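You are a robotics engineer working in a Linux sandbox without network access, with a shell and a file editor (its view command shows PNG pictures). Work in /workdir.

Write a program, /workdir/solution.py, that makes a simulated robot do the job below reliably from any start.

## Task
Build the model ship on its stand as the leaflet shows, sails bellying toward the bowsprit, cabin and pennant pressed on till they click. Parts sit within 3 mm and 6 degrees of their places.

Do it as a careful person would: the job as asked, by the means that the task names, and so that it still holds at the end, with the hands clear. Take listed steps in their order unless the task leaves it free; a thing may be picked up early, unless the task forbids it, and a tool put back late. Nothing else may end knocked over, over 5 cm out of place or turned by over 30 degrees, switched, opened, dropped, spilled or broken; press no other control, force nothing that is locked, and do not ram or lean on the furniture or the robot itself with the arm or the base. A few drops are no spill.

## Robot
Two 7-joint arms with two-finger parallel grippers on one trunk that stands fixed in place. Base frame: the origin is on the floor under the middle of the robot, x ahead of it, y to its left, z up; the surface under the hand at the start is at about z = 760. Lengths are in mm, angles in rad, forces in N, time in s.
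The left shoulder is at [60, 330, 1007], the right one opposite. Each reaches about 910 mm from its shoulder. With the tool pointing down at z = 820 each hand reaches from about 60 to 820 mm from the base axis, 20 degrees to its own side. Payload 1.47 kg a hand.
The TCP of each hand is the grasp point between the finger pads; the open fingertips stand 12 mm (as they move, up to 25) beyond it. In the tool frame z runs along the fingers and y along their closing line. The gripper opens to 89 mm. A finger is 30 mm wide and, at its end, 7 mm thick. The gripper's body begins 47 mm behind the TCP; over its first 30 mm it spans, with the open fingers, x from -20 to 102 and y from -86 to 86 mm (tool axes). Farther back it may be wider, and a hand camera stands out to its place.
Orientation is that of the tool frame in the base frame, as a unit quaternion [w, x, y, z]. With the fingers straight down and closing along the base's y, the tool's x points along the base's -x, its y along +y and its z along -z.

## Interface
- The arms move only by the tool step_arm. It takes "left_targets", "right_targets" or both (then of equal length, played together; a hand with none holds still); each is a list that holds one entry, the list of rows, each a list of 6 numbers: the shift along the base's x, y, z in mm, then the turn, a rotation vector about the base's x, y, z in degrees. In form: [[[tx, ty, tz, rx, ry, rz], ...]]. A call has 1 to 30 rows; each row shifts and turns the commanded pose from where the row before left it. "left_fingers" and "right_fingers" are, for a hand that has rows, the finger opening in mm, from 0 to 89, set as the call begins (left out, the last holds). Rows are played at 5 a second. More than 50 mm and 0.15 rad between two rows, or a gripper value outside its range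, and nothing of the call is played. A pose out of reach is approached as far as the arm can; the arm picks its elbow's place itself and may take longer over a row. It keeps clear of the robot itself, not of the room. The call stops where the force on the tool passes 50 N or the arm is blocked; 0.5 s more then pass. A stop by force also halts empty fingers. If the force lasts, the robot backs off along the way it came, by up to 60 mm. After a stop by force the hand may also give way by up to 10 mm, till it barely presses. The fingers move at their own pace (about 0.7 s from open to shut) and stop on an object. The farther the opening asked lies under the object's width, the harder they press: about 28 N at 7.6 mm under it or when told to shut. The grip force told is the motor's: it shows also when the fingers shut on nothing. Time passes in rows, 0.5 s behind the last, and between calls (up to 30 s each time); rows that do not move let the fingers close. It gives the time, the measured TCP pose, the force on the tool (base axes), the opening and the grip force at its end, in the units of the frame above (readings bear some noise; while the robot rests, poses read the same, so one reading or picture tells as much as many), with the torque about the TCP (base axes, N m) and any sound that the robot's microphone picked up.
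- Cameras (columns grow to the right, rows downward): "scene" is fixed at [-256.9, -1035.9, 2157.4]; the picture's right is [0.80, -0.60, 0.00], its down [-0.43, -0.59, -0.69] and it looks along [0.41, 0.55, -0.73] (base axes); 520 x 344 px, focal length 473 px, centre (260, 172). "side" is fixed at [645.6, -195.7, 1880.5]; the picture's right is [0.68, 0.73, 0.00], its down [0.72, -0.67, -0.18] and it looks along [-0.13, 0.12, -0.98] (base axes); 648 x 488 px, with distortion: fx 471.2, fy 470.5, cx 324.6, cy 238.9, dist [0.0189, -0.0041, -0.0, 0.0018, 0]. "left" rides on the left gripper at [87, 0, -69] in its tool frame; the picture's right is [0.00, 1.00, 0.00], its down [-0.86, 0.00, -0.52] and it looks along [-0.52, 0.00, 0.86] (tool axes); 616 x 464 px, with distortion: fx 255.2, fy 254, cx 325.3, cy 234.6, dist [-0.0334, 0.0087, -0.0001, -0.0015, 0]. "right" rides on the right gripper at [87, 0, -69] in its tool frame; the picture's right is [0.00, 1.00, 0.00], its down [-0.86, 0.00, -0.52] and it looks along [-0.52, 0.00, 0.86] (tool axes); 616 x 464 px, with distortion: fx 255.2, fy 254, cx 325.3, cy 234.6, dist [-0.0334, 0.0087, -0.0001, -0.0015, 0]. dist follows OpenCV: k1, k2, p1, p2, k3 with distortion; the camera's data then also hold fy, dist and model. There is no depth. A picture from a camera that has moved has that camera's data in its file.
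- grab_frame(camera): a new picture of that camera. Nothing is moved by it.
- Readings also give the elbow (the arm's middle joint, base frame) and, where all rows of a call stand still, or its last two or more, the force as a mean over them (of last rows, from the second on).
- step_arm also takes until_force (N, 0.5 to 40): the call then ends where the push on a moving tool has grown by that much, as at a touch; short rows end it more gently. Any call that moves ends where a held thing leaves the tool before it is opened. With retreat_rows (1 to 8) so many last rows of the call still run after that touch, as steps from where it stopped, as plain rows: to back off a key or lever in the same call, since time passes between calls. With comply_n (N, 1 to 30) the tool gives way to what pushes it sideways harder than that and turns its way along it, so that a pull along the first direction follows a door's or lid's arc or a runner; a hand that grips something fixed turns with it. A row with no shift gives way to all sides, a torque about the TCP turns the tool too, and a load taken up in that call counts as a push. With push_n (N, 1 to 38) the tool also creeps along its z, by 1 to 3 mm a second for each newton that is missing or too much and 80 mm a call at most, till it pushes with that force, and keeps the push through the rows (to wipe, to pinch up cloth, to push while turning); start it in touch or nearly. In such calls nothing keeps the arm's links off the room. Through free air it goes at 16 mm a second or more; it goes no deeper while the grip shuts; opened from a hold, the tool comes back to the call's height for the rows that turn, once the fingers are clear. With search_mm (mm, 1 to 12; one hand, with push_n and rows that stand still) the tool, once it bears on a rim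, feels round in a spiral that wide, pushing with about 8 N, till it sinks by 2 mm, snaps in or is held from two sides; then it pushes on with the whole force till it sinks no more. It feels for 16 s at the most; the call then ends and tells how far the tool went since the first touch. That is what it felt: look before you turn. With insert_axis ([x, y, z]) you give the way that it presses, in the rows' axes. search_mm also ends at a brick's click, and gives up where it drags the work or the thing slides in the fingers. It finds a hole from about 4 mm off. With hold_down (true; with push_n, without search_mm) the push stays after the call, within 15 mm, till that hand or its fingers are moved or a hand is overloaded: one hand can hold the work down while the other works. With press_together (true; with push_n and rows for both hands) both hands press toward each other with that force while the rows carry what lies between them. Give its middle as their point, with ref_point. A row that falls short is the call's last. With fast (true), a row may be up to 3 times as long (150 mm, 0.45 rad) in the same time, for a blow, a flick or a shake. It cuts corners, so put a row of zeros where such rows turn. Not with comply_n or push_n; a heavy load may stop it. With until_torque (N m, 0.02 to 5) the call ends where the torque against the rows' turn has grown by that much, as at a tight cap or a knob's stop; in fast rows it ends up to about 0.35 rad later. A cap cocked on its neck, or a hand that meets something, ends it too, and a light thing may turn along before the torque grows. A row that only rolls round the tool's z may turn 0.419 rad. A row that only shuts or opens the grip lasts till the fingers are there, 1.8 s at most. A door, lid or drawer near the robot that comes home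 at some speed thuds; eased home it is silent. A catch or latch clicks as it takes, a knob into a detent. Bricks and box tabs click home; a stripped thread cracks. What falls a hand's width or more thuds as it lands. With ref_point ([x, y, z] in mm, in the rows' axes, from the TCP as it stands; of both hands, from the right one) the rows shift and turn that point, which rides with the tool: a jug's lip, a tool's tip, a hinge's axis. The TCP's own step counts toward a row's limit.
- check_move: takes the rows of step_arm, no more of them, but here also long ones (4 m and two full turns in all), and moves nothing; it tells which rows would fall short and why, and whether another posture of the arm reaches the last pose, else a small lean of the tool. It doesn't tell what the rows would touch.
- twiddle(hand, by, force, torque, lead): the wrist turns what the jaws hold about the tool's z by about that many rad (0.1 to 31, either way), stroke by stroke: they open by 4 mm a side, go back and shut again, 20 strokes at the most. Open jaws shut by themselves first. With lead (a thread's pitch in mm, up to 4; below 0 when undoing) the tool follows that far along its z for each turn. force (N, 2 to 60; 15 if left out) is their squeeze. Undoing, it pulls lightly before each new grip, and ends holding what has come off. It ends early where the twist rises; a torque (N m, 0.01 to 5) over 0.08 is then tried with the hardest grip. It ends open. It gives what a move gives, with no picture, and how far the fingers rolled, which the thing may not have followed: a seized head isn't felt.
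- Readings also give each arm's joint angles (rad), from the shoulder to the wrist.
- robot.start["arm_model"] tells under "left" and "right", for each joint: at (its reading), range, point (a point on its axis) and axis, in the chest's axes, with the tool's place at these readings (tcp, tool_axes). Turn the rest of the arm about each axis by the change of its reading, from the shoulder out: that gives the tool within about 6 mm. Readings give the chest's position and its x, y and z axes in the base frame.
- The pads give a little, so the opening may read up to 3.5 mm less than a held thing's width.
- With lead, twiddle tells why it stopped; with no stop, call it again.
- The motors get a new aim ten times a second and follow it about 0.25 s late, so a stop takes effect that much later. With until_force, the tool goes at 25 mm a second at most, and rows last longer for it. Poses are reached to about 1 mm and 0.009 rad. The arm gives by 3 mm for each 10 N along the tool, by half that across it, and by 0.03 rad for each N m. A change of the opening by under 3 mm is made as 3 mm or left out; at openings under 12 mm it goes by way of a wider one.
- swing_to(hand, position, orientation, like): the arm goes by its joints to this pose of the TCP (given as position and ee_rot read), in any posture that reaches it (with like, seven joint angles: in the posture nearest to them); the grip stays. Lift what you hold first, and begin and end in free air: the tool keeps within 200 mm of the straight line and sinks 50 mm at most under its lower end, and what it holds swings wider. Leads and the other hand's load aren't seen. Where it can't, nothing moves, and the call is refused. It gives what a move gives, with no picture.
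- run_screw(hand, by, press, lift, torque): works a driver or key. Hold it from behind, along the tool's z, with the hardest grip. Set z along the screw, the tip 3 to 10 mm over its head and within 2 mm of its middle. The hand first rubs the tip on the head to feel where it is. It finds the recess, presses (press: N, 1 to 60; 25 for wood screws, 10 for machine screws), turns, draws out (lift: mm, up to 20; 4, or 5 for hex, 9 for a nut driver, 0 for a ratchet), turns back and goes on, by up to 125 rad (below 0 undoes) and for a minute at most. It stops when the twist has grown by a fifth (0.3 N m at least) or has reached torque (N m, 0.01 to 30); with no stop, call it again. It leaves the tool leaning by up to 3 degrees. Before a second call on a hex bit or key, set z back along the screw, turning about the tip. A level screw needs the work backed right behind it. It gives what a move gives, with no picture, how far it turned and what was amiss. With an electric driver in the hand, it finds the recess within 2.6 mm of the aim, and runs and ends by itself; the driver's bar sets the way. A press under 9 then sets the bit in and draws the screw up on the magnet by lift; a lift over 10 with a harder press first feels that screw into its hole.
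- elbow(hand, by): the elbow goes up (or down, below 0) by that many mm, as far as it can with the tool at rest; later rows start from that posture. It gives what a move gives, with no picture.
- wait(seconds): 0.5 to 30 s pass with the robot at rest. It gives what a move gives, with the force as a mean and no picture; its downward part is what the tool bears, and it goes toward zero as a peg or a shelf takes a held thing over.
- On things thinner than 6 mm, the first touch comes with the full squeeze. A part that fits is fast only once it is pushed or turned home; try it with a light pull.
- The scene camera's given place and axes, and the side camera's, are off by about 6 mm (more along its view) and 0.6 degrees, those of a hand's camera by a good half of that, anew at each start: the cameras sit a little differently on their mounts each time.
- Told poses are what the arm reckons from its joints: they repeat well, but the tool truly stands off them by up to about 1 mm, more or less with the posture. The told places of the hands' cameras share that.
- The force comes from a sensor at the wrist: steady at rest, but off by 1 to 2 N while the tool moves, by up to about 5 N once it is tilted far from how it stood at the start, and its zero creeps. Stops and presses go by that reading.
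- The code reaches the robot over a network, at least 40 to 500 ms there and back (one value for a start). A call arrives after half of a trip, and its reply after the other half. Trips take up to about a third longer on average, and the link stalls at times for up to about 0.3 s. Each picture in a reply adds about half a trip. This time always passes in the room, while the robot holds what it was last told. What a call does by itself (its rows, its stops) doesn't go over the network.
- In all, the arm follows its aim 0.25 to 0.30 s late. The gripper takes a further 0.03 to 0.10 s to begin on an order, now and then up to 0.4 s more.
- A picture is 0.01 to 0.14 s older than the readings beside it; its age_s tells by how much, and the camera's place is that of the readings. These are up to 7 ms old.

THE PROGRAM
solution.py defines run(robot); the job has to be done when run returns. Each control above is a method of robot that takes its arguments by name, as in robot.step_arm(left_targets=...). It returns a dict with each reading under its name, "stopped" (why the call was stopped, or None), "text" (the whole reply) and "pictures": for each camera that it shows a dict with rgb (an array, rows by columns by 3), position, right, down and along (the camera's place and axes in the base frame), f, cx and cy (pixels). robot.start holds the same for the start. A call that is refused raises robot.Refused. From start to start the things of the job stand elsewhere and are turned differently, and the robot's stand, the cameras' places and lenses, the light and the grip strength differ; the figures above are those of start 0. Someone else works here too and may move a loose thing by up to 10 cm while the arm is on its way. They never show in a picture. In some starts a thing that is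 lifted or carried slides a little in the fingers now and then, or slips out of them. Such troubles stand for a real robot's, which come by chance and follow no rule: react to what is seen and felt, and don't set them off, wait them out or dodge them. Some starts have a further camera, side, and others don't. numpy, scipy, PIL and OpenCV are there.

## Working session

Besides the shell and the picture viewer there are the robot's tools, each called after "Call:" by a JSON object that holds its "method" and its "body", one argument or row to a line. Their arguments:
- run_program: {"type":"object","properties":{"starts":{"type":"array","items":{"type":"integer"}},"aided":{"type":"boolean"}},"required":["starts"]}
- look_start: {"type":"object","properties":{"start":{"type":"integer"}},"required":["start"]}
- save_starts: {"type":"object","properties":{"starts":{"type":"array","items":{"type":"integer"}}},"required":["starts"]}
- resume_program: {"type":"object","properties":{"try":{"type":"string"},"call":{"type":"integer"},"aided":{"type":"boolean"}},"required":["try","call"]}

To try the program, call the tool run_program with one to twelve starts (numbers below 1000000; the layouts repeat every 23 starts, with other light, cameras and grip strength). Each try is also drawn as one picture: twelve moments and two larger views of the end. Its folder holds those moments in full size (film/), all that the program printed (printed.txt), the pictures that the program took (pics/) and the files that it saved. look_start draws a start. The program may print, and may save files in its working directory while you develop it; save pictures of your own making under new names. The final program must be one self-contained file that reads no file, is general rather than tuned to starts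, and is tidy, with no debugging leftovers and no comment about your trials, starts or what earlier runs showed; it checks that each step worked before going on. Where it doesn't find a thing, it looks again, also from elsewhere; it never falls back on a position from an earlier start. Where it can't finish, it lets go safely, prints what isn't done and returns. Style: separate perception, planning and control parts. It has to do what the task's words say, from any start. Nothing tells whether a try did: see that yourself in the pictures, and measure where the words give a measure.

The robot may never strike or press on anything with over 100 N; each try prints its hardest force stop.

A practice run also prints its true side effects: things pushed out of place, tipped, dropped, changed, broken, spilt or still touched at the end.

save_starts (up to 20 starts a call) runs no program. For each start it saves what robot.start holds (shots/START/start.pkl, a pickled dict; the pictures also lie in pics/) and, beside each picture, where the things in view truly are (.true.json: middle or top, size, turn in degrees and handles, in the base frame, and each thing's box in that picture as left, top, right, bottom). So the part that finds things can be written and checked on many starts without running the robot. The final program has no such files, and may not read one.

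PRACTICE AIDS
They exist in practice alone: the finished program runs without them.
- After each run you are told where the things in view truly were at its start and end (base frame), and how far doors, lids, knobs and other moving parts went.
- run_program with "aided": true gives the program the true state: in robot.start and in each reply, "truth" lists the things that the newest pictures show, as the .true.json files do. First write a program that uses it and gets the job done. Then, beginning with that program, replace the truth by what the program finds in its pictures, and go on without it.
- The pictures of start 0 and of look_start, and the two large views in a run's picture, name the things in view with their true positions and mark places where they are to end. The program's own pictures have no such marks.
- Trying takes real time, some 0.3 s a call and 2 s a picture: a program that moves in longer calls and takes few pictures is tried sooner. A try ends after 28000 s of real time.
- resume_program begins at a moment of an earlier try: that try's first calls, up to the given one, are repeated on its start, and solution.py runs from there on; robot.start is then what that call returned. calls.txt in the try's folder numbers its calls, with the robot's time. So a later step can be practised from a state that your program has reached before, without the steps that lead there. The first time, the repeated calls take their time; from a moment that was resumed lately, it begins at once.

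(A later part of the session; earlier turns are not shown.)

```bash
cd /workdir && cat src/f_job.py
```

```text
SURVEY = {"left": ((470, 110, 1020), (610, 110, 1000), (610, 340, 1000), (470, 340, 1020)),
          "right": ((470, -130, 1020), (610, -130, 1000), (610, -420, 1000), (470, -420, 1020))}
ASIDE = (420, -380, 1040)
SHUT = 1.2


class Worker:
    """The skills of the two hands: moving about, looking, taking, putting down and pressing."""

    def __init__(self, robot):
        self.rig, self.scene = Rig(robot), Scene()
        self.planner = Planner(robot.start, self.scene, self.rig)
        self.grasps = {}

    # ---- moving about

    def go(self, hand, joints):
        """Takes an arm to a posture along a free path, in short swings."""
        arm = self.planner.arms[hand]
        entry = self.planner.way_out(hand, joints)
        self.rig.slide(hand, arm.tool_at(self.planner.way_out(hand, self.rig.joints(hand))), 15, near=3)
        for via in self.planner.path(hand, entry):
            start = self.rig.joints(hand)
            hops = int(np.abs((via - start) / ([0.9] * 6 + [2.0])).max()) + 1
            for posture in np.linspace(start, via, hops + 1)[1:]:
                self.rig.swing(hand, arm.tool_at(posture), posture)
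        self.rig.slide(hand, arm.tool_at(joints), 15, near=3)
        self.check_load(hand)

    def go_to(self, hand, tool, like):
        """Takes a hand to a pose, in a posture like the given one."""
        self.go(hand, self.planner.arms[hand].solve(tool, like, rounds=10, ease=0)[0][0])

    def park(self, hand):
        joints = self.planner.parking(hand)
        if np.abs(joints - self.rig.joints(hand)).max() > 0.2:
            self.go(hand, joints)

    def open_wide(self, hand):
        """Opens empty fingers out of the camera's view, if there is room."""
        wide = Body(gripper(OPEN), self.rig.tool(hand))
        if self.rig.opening(hand) < OPEN - 2 and clearance([wide], self.planner.surroundings(hand), 5) >= 5:
            self.rig.fingers(hand, OPEN)

    def check_load(self, hand):
        name = self.scene.load(hand)
        if name and self.rig.opening(hand) < SHUT:
            self.scene.lose(name, carry(self.rig.tool(hand), self.scene.middle(name)))
            raise Setback(f"the {name} slipped out of the hand")

    def free_hands(self):
        return [hand for hand in HANDS if not self.scene.load(hand)]

    # ---- looking

    def survey(self):
        """Looks over the table with both hands, learns their cameras, and finds the things."""
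        views = []
        self.rig.line("right", shift(*ASIDE) @ DOWN, 45)
        for hand in HANDS:
            own = []
            for place in SURVEY[hand]:
                self.rig.line(hand, shift(*place) @ DOWN, 45)
                own.append(self.rig.view(hand))
            self.rig.aims[hand] = self.rig.tool(hand)
            self.rig.cameras[hand].balance(own)
            calibrate_on_fingers(self.rig.cameras[hand], own)
            views += own
        self.scene.survey(views)

    def glances(self, hand, aside=40):
        """Views from beside where a hand is, as far as there is room, and last one from there."""
        here, views = self.rig.aims[hand], []
        for tool in (here @ shift(y=aside), here @ shift(y=-aside), here @ shift(x=aside), backed(here, aside)):
            if len(views) < 2 and self.planner.can_slide(hand, tool, 10):
                self.rig.slide(hand, tool)
                views.append(self.rig.view(hand))
        self.rig.slide(hand, here)
        return views + [self.rig.view(hand)]

    def look_at(self, point, distance, count):
        """Views of a point from different sides, by the free hand that is nearer to it."""
        views = []
        for hand in sorted(self.free_hands(), key=lambda hand: -SIDES[hand] * point[1])[:1]:
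            if not self.scene.load(OTHER[hand]):
                self.park(OTHER[hand])
            for _ in range(count):
                self.open_wide(hand)
                joints = self.planner.vantage(hand, point, distance, views)
                if joints is not None:
                    self.go(hand, joints)
                    views.append(self.rig.view(hand))
        return views

    def find(self, name, place):
        """Looks for a part round a place and, failing that, all over the table."""
        place = np.r_[np.clip(place[0], self.scene.front + 30, self.scene.back), place[1], BOARD + 20]
        views = self.look_at(place, 270, 3)
        if self.scene.locate(name, views, around(place, 220)):
            return
        middle = (self.scene.front + self.scene.back) / 2
        for y in range(-600, 601, 200):
            views += self.look_at(np.array([middle, y, BOARD]), 300, 2)
        if not self.scene.locate(name, views, WHOLE_TABLE):
            raise Setback(f"the {name} is nowhere to be seen")

    # ---- taking and putting down

    def take(self, name, option):
        """Takes a part, from where it lies or from the other hand, unless a close look calls for a new plan."""
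        hand, grasp, giver = option.hand, option.grasp, self.scene.parts[name].hand

        def part_pose():
            pose = self.scene.parts[name].pose
            return self.rig.tool(giver) @ pose if giver else pose

        planned = part_pose() @ grasp.pose
        self.planner.tried.append(planned)
        self.rig.fingers(hand, grasp.opening)
        self.go_to(hand, backed(planned, BACK_OFF), option.joints)
        self.open_wide(hand)
        views = self.glances(hand)
        if giver:
            self.check_load(giver)
            self.scene.track(name, views)
        elif self.scene.locate(name, views):
            self.scene.review(name, views)
        else:
            self.scene.lose(name, self.scene.middle(name))
            raise Setback(f"the {name} is not where it was")
        tool = part_pose() @ grasp.pose
        room = clearance(grasp.approach(part_pose()), self.planner.surroundings(hand, name), 1)
        if room < 0 or np.greater(gap_between(planned, tool), (12, 15)).any():
            self.planner.tried.pop()
            return
        self.grip(name, hand, grasp, tool)
        if giver:
            self.let_go(giver, self.grasps[name])
        else:
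            self.rig.slide(hand, raised(tool, LIFT), 8)
        self.grasps[name] = replace(grasp, width=self.rig.opening(hand))
        self.check_load(hand)
        self.scene.track(name, [self.rig.view(hand)])

    def grip(self, name, hand, grasp, tool):
        """Feels its way to the tool's pose and shuts the fingers on the part there."""
        self.rig.fingers(hand, grasp.opening)
        self.rig.slide(hand, backed(tool, BACK_OFF))
        self.rig.slide(hand, backed(tool, 28))
        arrived = self.rig.touch(hand, tool, 4, 2.0) < 3
        if arrived:
            self.rig.fingers(hand, 0)
        if not arrived or abs(self.rig.opening(hand) - grasp.width) > min(3.5, grasp.width - SHUT):
            self.let_go(hand, grasp)
            raise Setback(f"the fingers did not get hold of the {name}")
        self.scene.parts[name] = Body(SHAPES[name], inverse(self.rig.tool(hand)) @ tool @ inverse(grasp.pose), hand)

    def let_go(self, hand, grasp):
        self.rig.fingers(hand, grasp.opening)
        self.rig.slide(hand, backed(self.rig.tool(hand), BACK_OFF), 10)

    def release(self, name):
        """Leaves a held part where it is."""
        hand, pose = self.scene.parts[name].hand, self.scene.parts[name].pose
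        self.rig.slide(hand, self.rig.tool(hand))
        self.scene.parts[name] = Body(SHAPES[name], self.rig.tool(hand) @ pose)
        self.let_go(hand, self.grasps[name])

    def holding(self, name):
        part = self.scene.parts[name]
        return Option(part.hand, replace(self.grasps[name], pose=inverse(part.pose)), self.rig.joints(part.hand), 0.0)

    def set_down(self, name, option, pose):
        """Sets a held part down at a pose, and looks how it has come to lie."""
        hand = option.hand
        self.go_to(hand, raised(pose, HOVER) @ option.grasp.pose, option.joints)
        self.scene.track(name, [self.rig.view(hand)])
        tool = pose @ inverse(self.scene.parts[name].pose)
        self.rig.slide(hand, raised(tool, 12))
        self.rig.touch(hand, raised(tool, -10), 6 if name == "stand" else 2.5, 1.0)
        self.release(name)
        self.open_wide(hand)
        if not self.scene.locate(name, self.glances(hand)):
            self.scene.lose(name, self.scene.middle(name))
            raise Setback(f"the {name} is not where it was put")

    # ---- fitting and pressing

    def over_seat(self, name, height):
        """The tool's pose that has a held part so high over its seat."""
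        return raised(self.scene.seat(name), height) @ inverse(self.scene.parts[name].pose)

    def line_up(self, name, option, second_look):
        """Brings a held part just over its seat, unless a close look calls for a new plan."""
        hand, depth = option.hand, DEPTHS[name]
        planned = self.over_seat(name, depth + HOVER)
        self.go_to(hand, planned, option.joints)
        views = self.glances(hand, 55 if name == "hull" else 35)
        self.scene.track(name, views[-1:])
        if second_look or not self.scene.locate_ship(views):
            views = self.look_at(self.scene.seat(name)[:3, 3], 190, 2) + views
            self.park(OTHER[hand])
            if not self.scene.locate_ship(views):
                raise Setback("the ship is not where it was")
        self.scene.align(name, views)
        if np.greater(gap_between(planned, self.over_seat(name, depth + HOVER)), (12, 10)).any():
            return False
        self.rig.slide(hand, self.over_seat(name, depth + 8))
        self.scene.align(name, views[:-1] + [self.rig.view(hand)])
        return True

    def insert(self, name, offsets):
        """Lowers a held part onto its seat, with one offset after another; tells whether it went in."""
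        hand, depth = self.scene.parts[name].hand, DEPTHS[name]
        for offset in offsets:
            seated = shift(*offset) @ self.over_seat(name, 0)
            self.rig.slide(hand, raised(seated, depth + 4))
            for force in (4, 7):
                self.rig.touch(hand, raised(seated, -6), force, 0.8)
                if abs(self.rig.tool(hand)[2, 3] - seated[2, 3]) < (2.5 if force < 7 else 0.45 * depth):
                    return True
            self.rig.slide(hand, raised(seated, depth + 4), 8)
        self.rig.slide(hand, self.over_seat(name, depth + HOVER), 10)
        return False

    def poke(self, hand, name, point):
        """Sets a hand's shut fingertips on a point of a part; gives the force that it read before."""
        options = self.planner.pokings(hand, name, point)
        if not options:
            raise Setback(f"there is no way to press on the {name}")
        tool = self.scene.parts[name].pose @ options[0].grasp.pose
        self.rig.fingers(hand, 0)
        self.go_to(hand, raised(tool, 30), options[0].joints)
        self.rig.slide(hand, raised(tool, 5), 10)
        free = self.rig.force(hand)
        if self.rig.touch(hand, raised(tool, -8), 2.5, 1.0) < 1.5:
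            raise Setback(f"the fingertips did not meet the {name}")
        return free

    def press_home(self, name, hand, force):
        """Presses on a part's top till it clicks. For the cabin the other hand holds the hull down on its stand."""
        pokes = [(hand, name, (0, 0, SHAPES[name].corners[:, 2].max()), force)]
        if name == "cabin":
            pokes.append((OTHER[hand], "hull", DECK_GRIP, 0.55 * force))
        frees = {presser: self.poke(presser, part, point) for presser, part, point, _ in pokes}
        starts = {presser: self.rig.tool(presser) for presser in frees}
        for presser, _, _, push in reversed(pokes):
            self.rig.press(presser, push, starts[presser][2, 3] - 6, frees[presser], 1.5 if presser == hand else 2.5)
        for presser, start in starts.items():
            self.rig.slide(presser, raised(start, 30), 8)
        self.park(OTHER[hand])
        self.rig.slide(hand, backed(self.rig.tool(hand), 40))


# ======================================================================================
# The job
# ======================================================================================

PATIENCE = 25
DECK_GRIP = (28, 0, DECK)
# The pushes with which a part that should click is pressed, one after the other.
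PUSHES = {"cabin": (32, 36, 40), "pennant": (18, 26)}
FEELERS = [(0, 0)] + [tuple(carry(turn(Z, angle), 2.4 * X)[:2]) for angle in (0, 180, 90, 270, 45, 225, 135, 315)]


class Builder(Worker):
    """Carries out the leaflet's steps, checking each, and takes up again where one went wrong."""

    def __init__(self, robot):
        super().__init__(robot)
        self.clicked, self.presses, self.misses = set(), Counter(), Counter()
        self.berth = None

    # ---- getting parts into the right hand

    def lay_aside(self, name, goal=None):
        """Moves a part to a free spot; with a goal, to one from where it can be brought to that goal."""
        for _ in range(4):
            if not self.scene.parts[name].hand:
                picking = self.planner.relay(name, self.berth)
                self.park(OTHER[picking.hand])
                self.take(name, picking)
        if not self.scene.parts[name].hand:
            raise Setback(f"the {name} could not be picked up")
        held = self.holding(name)
        way = self.planner.layby(name, self.rig.tool(held.hand) @ self.scene.parts[name].pose, held, self.berth, goal)
        if not way:
            raise Setback(f"there is no spot for the {name}")
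        self.park(OTHER[held.hand])
        self.set_down(name, *way)

    def bring(self, name, goal):
        """Gets a part into a hand that can put it at its goal; gives how that hand does it."""
        for _ in range(10):
            part = self.scene.parts[name]
            if part.hand:
                held = self.holding(name)
                ways = [(option, end) for end in goals_of(name, goal)
                        for option in self.planner.mountings(name, end, [held.grasp], [held.hand])]
                if ways:
                    option, end = min(ways, key=lambda way: way[0].cost)
                    part.pose = part.pose @ inverse(end) @ goal
                    self.park(OTHER[held.hand])
                    return replace(option, grasp=self.holding(name).grasp)
                meeting = self.planner.handover(name, goal, [held]).meeting
                if meeting:
                    self.park(OTHER[held.hand])
                    self.go(held.hand, meeting.joints)
                    self.take(name, meeting.taking)
                else:
                    self.lay_aside(name, goal)
            elif covers := self.planner.covers(name):
                self.lay_aside(covers[0])
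            elif picking := self.planner.fetching(name, goal).picking:
                self.park(OTHER[picking.hand])
                self.take(name, picking)
            else:
                self.unblock(name, goal)
        raise Setback(f"the {name} could not be brought")

    def unblock(self, name, goal):
        """For a part that cannot be brought from where it lies: looks again, then moves it or its neighbour."""
        self.find(name, self.scene.middle(name))
        if self.planner.fetching(name, goal).picking:
            return
        neighbours = sorted(self.scene.loose(name), key=lambda other: gap(self.scene.parts[name], self.scene.parts[other], 80))
        if self.planner.pickings(name, 3000) or not neighbours:
            self.lay_aside(name, goal)
        else:
            self.lay_aside(neighbours[0])

    # ---- the steps

    def place_stand(self):
        """Sets the stand where both arms can work on it, and clears the room that the ship needs."""
        self.berth = self.planner.berth()
        for name in self.planner.intruders(self.berth):
            self.lay_aside(name)
        self.set_down("stand", self.bring("stand", self.berth), self.berth)
        if np.greater(gap_between(self.berth, self.scene.parts["stand"].pose), (25, 10)).any() or lean(self.scene.parts["stand"].pose) > 2:
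            raise Setback("the stand does not stand as it was put")
        self.scene.built.append("stand")

    def put_on(self, name):
        """Fits a part onto the ship; after a miss with a second look, after two with a new grasp."""
        self.berth = self.scene.parts["stand"].pose
        for other in set(self.planner.intruders(self.berth)) - {name} if len(self.free_hands()) == 2 else ():
            self.lay_aside(other)
        if self.misses[name] % 3 == 2:
            self.misses[name] += 1
            self.lay_aside(name, self.scene.seat(name))
        option = self.bring(name, self.scene.seat(name))
        hand, clicks = option.hand, self.rig.clicks
        if not self.line_up(name, option, self.misses[name] > 0):
            raise Setback(f"the {name} or the ship has shifted")
        free = self.rig.force(hand)
        if not self.insert(name, FEELERS if self.misses[name] else FEELERS[:1]):
            self.misses[name] += 1
            raise Setback(f"the {name} did not go in")
        if name == "pennant" and self.rig.clicks == clicks:
            self.rig.press(hand, PUSHES[name][0], self.rig.tool(hand)[2, 3] - 7, free, 1.0)
        self.scene.built.append(name)
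        self.clicked = self.clicked | {name} if self.rig.clicks > clicks else self.clicked - {name}
        self.presses[name] = 0
        self.release(name)
        self.check(name, hand)

    def make_fast(self, name):
        """Presses a part that has not clicked yet."""
        hand, clicks = "left" if name == "cabin" else "right", self.rig.clicks
        self.presses[name] += 1
        self.park(OTHER[hand])
        try:
            self.press_home(name, hand, PUSHES[name][self.presses[name] - 1])
        finally:
            self.clicked |= {name} if self.rig.clicks > clicks else set()
        self.check(name, hand)

    def check(self, name, hand):
        self.open_wide(hand)
        views = self.glances(hand)
        self.scene.locate_ship(views)
        self.confirm(name, views)

    def confirm(self, name, views):
        """Makes sure that a part sits on its seat, with more views if these leave doubt; if not, it is to be fitted anew."""
        if self.scene.judge(name, views):
            return
        views = self.look_at(self.scene.middle(name), 200, 3)
        self.scene.locate_ship(views)
        seated = self.scene.judge(name, views)
        if seated is None:
            self.scene.lose(name, self.scene.middle(name))
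        elif not seated:
            self.scene.unbuild(name)
        if not seated:
            raise Setback(f"the {name} does not sit in its place")

    def inspect(self):
        views = self.look_at(raised(self.scene.parts["hull"].pose, 110)[:3, 3], 290, 3)
        if not self.scene.locate_ship(views):
            raise Setback("the ship is not where it was")
        for name in ORDER[1:]:
            self.confirm(name, views)

    def advance(self):
        """Does the next thing that is due; tells whether the ship is finished."""
        for name in ORDER:
            if name not in self.scene.parts:
                self.find(name, self.scene.lost[name])
            elif name not in self.scene.built:
                self.put_on(name) if name in BASES else self.place_stand()
            elif name in PUSHES and name not in self.clicked and self.presses[name] < len(PUSHES[name]):
                self.make_fast(name)
            else:
                continue
            return False
        self.inspect()
        return True

    def recover(self):
        """After a setback: finds out what the hands still hold, and keeps only the part that is due."""
        self.rig.call("wait", seconds=1.0)
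        for hand in HANDS:
            with suppress(Setback):
                self.check_load(hand)
        due = next((name for name in ORDER if name not in self.scene.built), None)
        for name in [self.scene.load(hand) for hand in HANDS]:
            if name not in (None, due):
                self.lay_aside(name)

    def finish(self):
        """Puts down what is still held, clears the hands and tells what is not done."""
        for hand in HANDS:
            with suppress(Setback):
                if self.scene.load(hand):
                    self.lay_aside(self.scene.load(hand))
        for hand in HANDS * 2:
            with suppress(Setback):
                self.park(hand)
        undone = [f"the {name} is not fitted" for name in ORDER if name not in self.scene.built]
        undone += [f"the {name} did not click" for name in PUSHES if name in self.scene.built and name not in self.clicked]
        print("Not done: " + "; ".join(undone) + "." if undone else "The ship is built.")

    def build(self):
        self.survey()
        setbacks, troubled = 0, False
        while setbacks < PATIENCE:
            try:
                if troubled:
                    self.recover()
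                troubled = False
                if self.advance():
                    break
            except Setback as setback:
                print(f"Setback: {setback}.")
                setbacks, troubled = setbacks + 1, True
        self.finish()


def run(robot):
    Builder(robot).build()
```

```bash
cd /workdir && cat dev_tail.py; echo ------; cat mock.py; echo ------; cat dv.py; echo -----; cat rs.py; echo -----; cat lib.py
```

```text
# ---------------------------------------------------------------- development only
import time as _time, pickle as _pickle, traceback as _tb, builtins as _b
np.set_printoptions(precision=1, suppress=True, linewidth=200)
_LOG=[]; _FITS=[]; _VIEWS=[]; _N=[0]; _T=[0.0]; _DEPTH=[0]; _TRUTH={}; _STATES={}
def _log(*a): _LOG.append('%3d %5.0f '%(_N[0],_T[0])+'  '*_DEPTH[0]+' '.join(str(x) for x in a))
def print(*a): _log('PRINT',*a); _b.print(*a)
_call=Rig.call
def _c(self,control,**k):
    _N[0]+=1
    try: r=_call(self,control,**k)
    except Setback as e: _log('REFUSED',e); raise
    _T[0]=r.get('time',_T[0])
    for t in r.get('truth') or []: _TRUTH[t['name']]=t
    if control not in('grab_frame','wait') or 'heard' in r:
        h=k.get('hand') or ('left' if 'left_targets' in k else 'right' if 'right_targets' in k else None)
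        extra={a:b for a,b in k.items() if 'targets' not in a and a not in('hand','position','orientation','like')}
        odd={a:b for a,b in r.items() if not a.startswith(('left','right','chest','stopped')) and a not in('time','text','stopped','pictures','truth')}
        hs=[h] if h else HANDS
        _log('.',control[:5],*[x for h in hs for x in(h[0].upper(),np.array(self.readings[h+'_position']),'F',self.force(h),'w',self.opening(h))],extra or '',odd or '',(r['stopped'] or '').replace('the force on the tool changed by as much as was asked','TOUCH')[15:70],
             'q off %.2f'%abs(self.joints(h)-k['like']).max() if control=='swing_to' and abs(self.joints(h)-k['like']).max()>0.1 else '', r['text'][-400:] if 'search_mm' in k or 'push_n' in k else '')
    return r
Rig.call=_c
_vi=View.__init__
def _v(self,camera,rgb,tools,openings):
    _vi(self,camera,rgb,tools,openings); self.index=len(_VIEWS)
    _VIEWS.append(dict(png=cv2.imencode('.png',rgb[:,:,::-1])[1],hand=self.hand,tools=tools,openings=openings,call=_N[0]))
View.__init__=_v
_START={}
def _dump(parts): return {n:(b.pose.copy(),b.hand) for n,b in parts.items()}
_me=Builder.measure
def _m(self,views,slacks,*a,**k):
    before=_dump(self.scene.parts); r=_me(self,views,slacks,*a,**k)
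    _FITS.append(dict(views=[v.index for v in views],before=before,after={n:(b.pose.copy(),b.hand) for n,(b,q) in r.items()},strays=[v.stray for v in views],cams={h:(c.error,c.gain,c.certainty) for h,c in self.rig.cameras.items()},call=_N[0]))
    _log('FIT',len(_FITS)-1,'v',[v.index for v in views],*['%s q%.2f %s'%(n,q,step_between(before[n][0],b.pose)*[1,1,1,57,57,57]) for n,(b,q) in r.items()]); return r
Builder.measure=_m
_id=identify
def identify(views,name,*a,**k):
    b,q=_id(views,name,*a,**k); _log('IDENT',name,'v',[v.index for v in views],'q%.2f'%q,b and (carry(b.pose,b.shape.centre),round(heading(b.pose)),round(lean(b.pose)))); return b,q
def _show(x):
    if isinstance(x,Option): return '<%s w%.0f at%s z%s y%s c%.1f>'%(x.hand,x.grasp.width,x.grasp.pose[:3,3].round(),x.grasp.pose[:3,2],x.grasp.pose[:3,1],x.cost)
    if isinstance(x,np.ndarray) and x.shape==(4,4): return '%s h%.0f'%(x[:3,3].round(),heading(x))
    return x if isinstance(x,(str,int,float)) else ''
def _trace(cls,name):
    f=getattr(cls,name)
    def g(self,*a,**k):
        _log(name.upper(),*[_show(x) for x in a]); _DEPTH[0]+=1; t=_time.process_time()
        if cls is Builder: _STATES[_N[0]]=dict(step=name,parts=_dump(self.scene.parts),built=list(self.scene.built),boards=[b.pose for b in self.scene.boards],back=self.scene.back,berth=self.scene.berth,
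             grasps={n:vars(x).copy() for n,x in self.grasps.items()},cams={h:(c.error,c.gain,c.certainty) for h,c in self.rig.cameras.items()},readings={k:x for k,x in self.rig.readings.items() if k not in('pictures','truth','text')},failed=list(self.planner.failed))
        try: return f(self,*a,**k)
        finally:
            _DEPTH[0]-=1
            if cls is Planner: _LOG[-1]+=' (%.1fs)'%(_time.process_time()-t)
    setattr(cls,name,g)
for _n in 'survey take bring set_down put_on park release find recover poke press_cabin inspect lay_aside do_step'.split():
    if hasattr(Builder,_n): _trace(Builder,_n)
for _n in 'pickings direct handover'.split(): _trace(Planner,_n)
_run=run
def run(robot):
    _START.update({k:v for k,v in robot.start.items() if k!='pictures'},pictures={h:robot.start['pictures'][h] for h in HANDS} if 'left' in robot.start.get('pictures',{}) else {})
    try: _run(robot)
    except BaseException: _log(_tb.format_exc()); _b.print(_tb.format_exc()[-600:])
    finally:
        _log('cpu %.0f'%_time.process_time())
        open('log.txt','w').write('\n'.join(_LOG)+'\n'); _pickle.dump(dict(fits=_FITS,views=_VIEWS,truth=_TRUTH,states=_STATES,start=_START),open('dev.pkl','wb'))
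------
"offline test of planning: kinematic robot, perfect perception"
from lib import *
import sys, traceback, lib
from multiprocessing import Pool
class MockRobot:
    class Refused(Exception): pass
    def __init__(s,n):
        s.start=pickle.load(open(f'shots/{n}/start.pkl','rb')); s.arms={h:Arm(s.start,h) for h in HANDS}
        s.q={h:np.array(s.start[h+'_joint angles']) for h in HANDS}; s.w={h:89. for h in HANDS}; s.calls=0; s.width=0
        for a in s.arms.values(): a.low[6]=-3.3; a.high[6]=3.3; a.low[3]=0.3; a.high[3]=2.9
    def reply(s):
        r=dict(stopped=None,text='',time=0); s.calls+=1
        for h in HANDS:
            T=s.arms[h].forward(s.q[h])[0][0]
            r.update({h+'_position':T[:3,3],h+'_ee_rot':np.roll(Rotation.from_matrix(T[:3,:3]).as_quat(),1),h+'_joint angles':s.q[h],h+'_gripper_width':s.w[h],h+'_force':[0,0,0]})
        return r
    def swing_to(s,hand,position,orientation,like): s.q[hand]=np.array(like); return s.reply()
    def wait(s,seconds): return s.reply()
    def step_arm(s,**k):
        for h in HANDS:
            if h+'_fingers' in k: s.w[h]=k[h+'_fingers'] or s.width
            if h+'_targets' in k:
                T=s.arms[h].forward(s.q[h])[0][0]
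                for row in k[h+'_targets'][0]:
                    T=motion(np.r_[row[:3],np.radians(row[3:])],T[:3,3])@T; s.q[h]=s.arms[h].solve(T,s.q[h],rounds=4,ease=0)[0][0]
        return s.reply()
def layout(n): return pickle.load(open(f'v/scene{n%23}.pkl','rb'))
class FakeView:
    def __init__(s,rig,h): s.e=rig.tool(h)@rig.cameras[h].seat
    def eye(s): return s.e
class MockScene(Scene):
    def locate(s,*a): return True
    locate_ship=review=track=align=judge=locate
class MockBuilder(Builder):
    def __init__(s,r): super().__init__(r); s.scene=s.planner.scene=MockScene(); s.rig.view=lambda h:FakeView(s.rig,h); s.rig.press=s.press; s.rig.touch=s.touch
    def press(s,*a): s.rig.clicks+=1
    def touch(s,h,T,f,p):
        up={0.8:6,1.0:10}.get(p,0); s.rig.slide(h,raised(T,up)); return up
    def survey(s):
        L=layout(s.n); sc=s.scene; sc.furnish([Body(SHAPES['board'],P) for P in L['boards']],L['back'])
        sc.parts.update({k:Body(SHAPES[k],P) for k,P in L['parts'].items()})
        for h in HANDS: s.rig.slide(h,shift(*SURVEY[h][-1])@DOWN,45)
    def take(s,name,o):
        T=s.planner.arms[o.hand].forward(o.joints)[0][0]; g=s.scene.parts[name].hand
        s.note+=' %s:%s%.1f'%(name[:2] if not g else '>',o.hand[0].upper(),o.cost)+('@%d,%d,%d'%tuple(T[:3,3]) if g else ''); return super().take(name,o)
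    def grip(s,name,h,g,T): s.rig.robot.width=g.width; super().grip(name,h,g,T); s.rig.robot.width=0
    def line_up(s,name,o,x): s.note+='/%.1f'%o.cost; return super().line_up(name,o,x)
    def lay_aside(s,name,*a): s.note+=' ASIDE('; super().lay_aside(name,*a); s.note+=')'
def one(n):
    r=MockRobot(n%23); b=MockBuilder(r); b.n=n; b.note=''; t=time.time()
    def pr(x):
        tb=sys.exc_info()[2]; b.note+=' ['+x[:60]+(str([f.name for f in traceback.extract_tb(tb)][3:]) if tb else '')+']'
    lib.print=pr; lib.PATIENCE=3
    try: b.build()
    except Exception as e: b.note+=' CRASH '+traceback.format_exc()[-500:]
    return '%d %s%s %d calls %.0fs'%(n,None if b.berth is None else b.berth[:2,3].round(),b.note.replace('The ship is built.','OK'),r.calls,time.time()-t)
if __name__=='__main__':
    for o in Pool(2).imap(one,[int(a) for a in sys.argv[1:]] or range(23)): print(o,flush=True)
------
"viewing dev runs"
from lib import *
import glob
def devrun(r,s=None):
    f=glob.glob(f'/workdir/runs/{r}_start{"*" if s is None else s}/dev.pkl')[0]; return pickle.load(open(f,'rb'))
def getview(D,i,cams=None):
    v=D['views'][i]; p=cv2.imdecode(v['png'],1)[:,:,::-1].copy(); h=v['hand']; st=D['start']; c=Camera(h,st['pictures'][h],pose_of(Rotation.from_quat(np.roll(st[h+'_ee_rot'],-1)).as_matrix(),st[h+'_position']))
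    if cams is None:
        L=[f['cams'] for f in D['fits'] if f['call']>=v['call']] or [f['cams'] for f in D['fits']][-1:]
        cams=L[0] if L else None
    if cams: c.error,c.gain,c.certainty=cams[v['hand']]
    V=View(c,p,v['tools'],v['openings']); V.index=i; return V
def bodies(d): return {n:Body(SHAPES[n],P,h) for n,(P,h) in d.items()}
def fitpics(D,k,names=None,size=(400,330),which=None):
    F=D['fits'][k]; B=bodies({**F['before'],**F['after']}); names=names or list(F['after']); ims=[]
    for j,(i,st) in enumerate(zip(F['views'],F['strays'])):
        if which is not None and j not in which and j-len(F['views']) not in which: continue
        v=getview(D,i,F['cams']); v.stray=st
        ims.append(overlay(v,[B[n] for n in names],size=size,scenery=[b for n,b in B.items() if n not in names],txt='f%d v%d'%(k,i)))
    return ims
def raw(D,i,box=None,z=1):
    im=cv2.imdecode(D['views'][i]['png'],1)[::-1,::-1,::-1]
    if box: im=im[box[1]:box[3],box[0]:box[2]]
    im=cv2.resize(np.ascontiguousarray(im),None,fx=z,fy=z,interpolation=cv2.INTER_CUBIC); im=(255*(im/255.)**0.8).astype(np.uint8); cv2.putText(im,'v%d'%i,(4,18),0,0.55,(0,255,255),2); return im
-----
"restores a dev run's state for offline planning"
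from dv import *
import mock
def restore(r,s,call=None,D=None):
    D=D or devrun(r,s); k=max(c for c in D['states'] if call is None or c<=call); S=D['states'][k]
    rob=mock.MockRobot(0); rob.start=D['start']; rob.arms={h:Arm(rob.start,h) for h in HANDS}
    b=Builder(rob); b.rig.readings.update(S['readings']); b.rig.aims={h:b.rig.tool(h) for h in HANDS}
    rob.q={h:b.rig.joints(h) for h in HANDS}; rob.w={h:b.rig.opening(h) for h in HANDS}
    sc=b.scene; sc.boards=[Body(SHAPES['board'],P) for P in S['boards']]; sc.back=S['back']; sc.berth=S['berth']; sc.built=list(S['built'])
    sc.fixtures+=sc.boards+[Body(CHOCKS,sc.boards[0].pose),Body(RACK,sc.boards[1].pose),Body(BACKDROP,shift(sc.back))]
    sc.parts.update(bodies(S['parts'])); b.grasps={n:Grasp(**g) for n,g in S['grasps'].items()}; b.planner.failed=list(S['failed'])
    for h,c in S['cams'].items(): cam=b.rig.cameras[h]; cam.error,cam.gain,cam.certainty=c
    print('state',k,S['step']); return b,D
def show(o): return '<%s w%.0f at%s z%s y%s c%.1f>'%(o.hand,o.grasp.width,o.grasp.pose[:3,3].round(),o.grasp.pose[:3,2],o.grasp.pose[:3,1],o.cost)
-----
import glob as _g, os as _os
for _f in sorted(_g.glob('/workdir/src/*.py')): exec(compile(open(_f).read(),_f,'exec'))
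import pickle,time
from vw import tile
np.set_printoptions(precision=2,suppress=True,linewidth=170)
def qpose(p): return pose_of(p[1],p[0])
def mkviews(S,cams=None):
    cams=cams or {h:Camera(h,s,qpose(s[h+'_pose'])) for s in S[::-1] for h in [s['cam']]}
    V=[View(cams[s['cam']],s['rgb'],{h:qpose(s[h+'_pose']) for h in HANDS},{h:s[h+'_w'] for h in HANDS}) for s in S]
    return V,cams
def overlay(view,bodies,z=3,box=None,scenery=(),outl=None,txt=None,size=None,draw=True,gamma=0.8,hands=False):
    present=list(bodies)+list(scenery)+hands_in(view)
    if hands: bodies=list(bodies)+[b for b in present[-2:] if b.hand==view.hand]
    O=[Outline(view,b,[o for o in present if o is not b],spacing=2.0) for b in bodies]
    for o in O: o.match(2)
    if box is None:
        px=np.vstack([view.pixels(carry(b.seen_from(view),b.shape.corners)) for b in bodies[:1]]); px=np.clip(px,0,view.size)
        box=np.r_[px.min(0)-8,px.max(0)+8]
    x0,y0,x1,y1=box
    if size:
        z=min(size[0]/(x1-x0),size[1]/(y1-y0)); cx,cy=(x0+x1)/2,(y0+y1)/2; x0,x1=cx-size[0]/z/2,cx+size[0]/z/2; y0,y1=cy-size[1]/z/2,cy+size[1]/z/2
    M=np.array([[-z,0,z*x1],[0,-z,z*y1]],float)
    im=cv2.warpAffine(view.image,M,(int(round((x1-x0)*z)),int(round((y1-y0)*z))),flags=cv2.INTER_CUBIC)
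    im=(255*(im.clip(0,255)/255)**gamma).astype(np.uint8)
    if draw:
      for o in O:
        if not len(o.points): continue
        px=view.pixels(carry(o.body.seen_from(view),o.points)); q=px@M[:,:2].T+M[:,2]
        for p,a in zip(q,o.agreement()): cv2.circle(im,(int(p[0]*8),int(p[1]*8)),8,(0,255,0) if a>0.4 else (255,0,255),-1,cv2.LINE_AA,3)
    if txt is not None: cv2.putText(im,str(txt),(4,18),0,0.55,(0,255,255),2)
    return im
def tpose(t,name):
    "upright pose from truth"
    sh=SHAPES[name]; return shift(*t['centre'])@turn(Z,t['yaw'])@shift(*-sh.centre)
TN={'stand':'ship stand','hull':'ship hull','cabin':'stern cabin','bowsprit':'bowsprit','pennant':'pennant cap','tall mast':'tall mast','middle mast':'middle mast','short mast':'short mast'}
def quality(O,body=None):
    a=np.concatenate([o.agreement() for o in O if body is None or o.body is body]+[[]]); return (round(a.mean(),2) if len(a) else 0),len(a)
```

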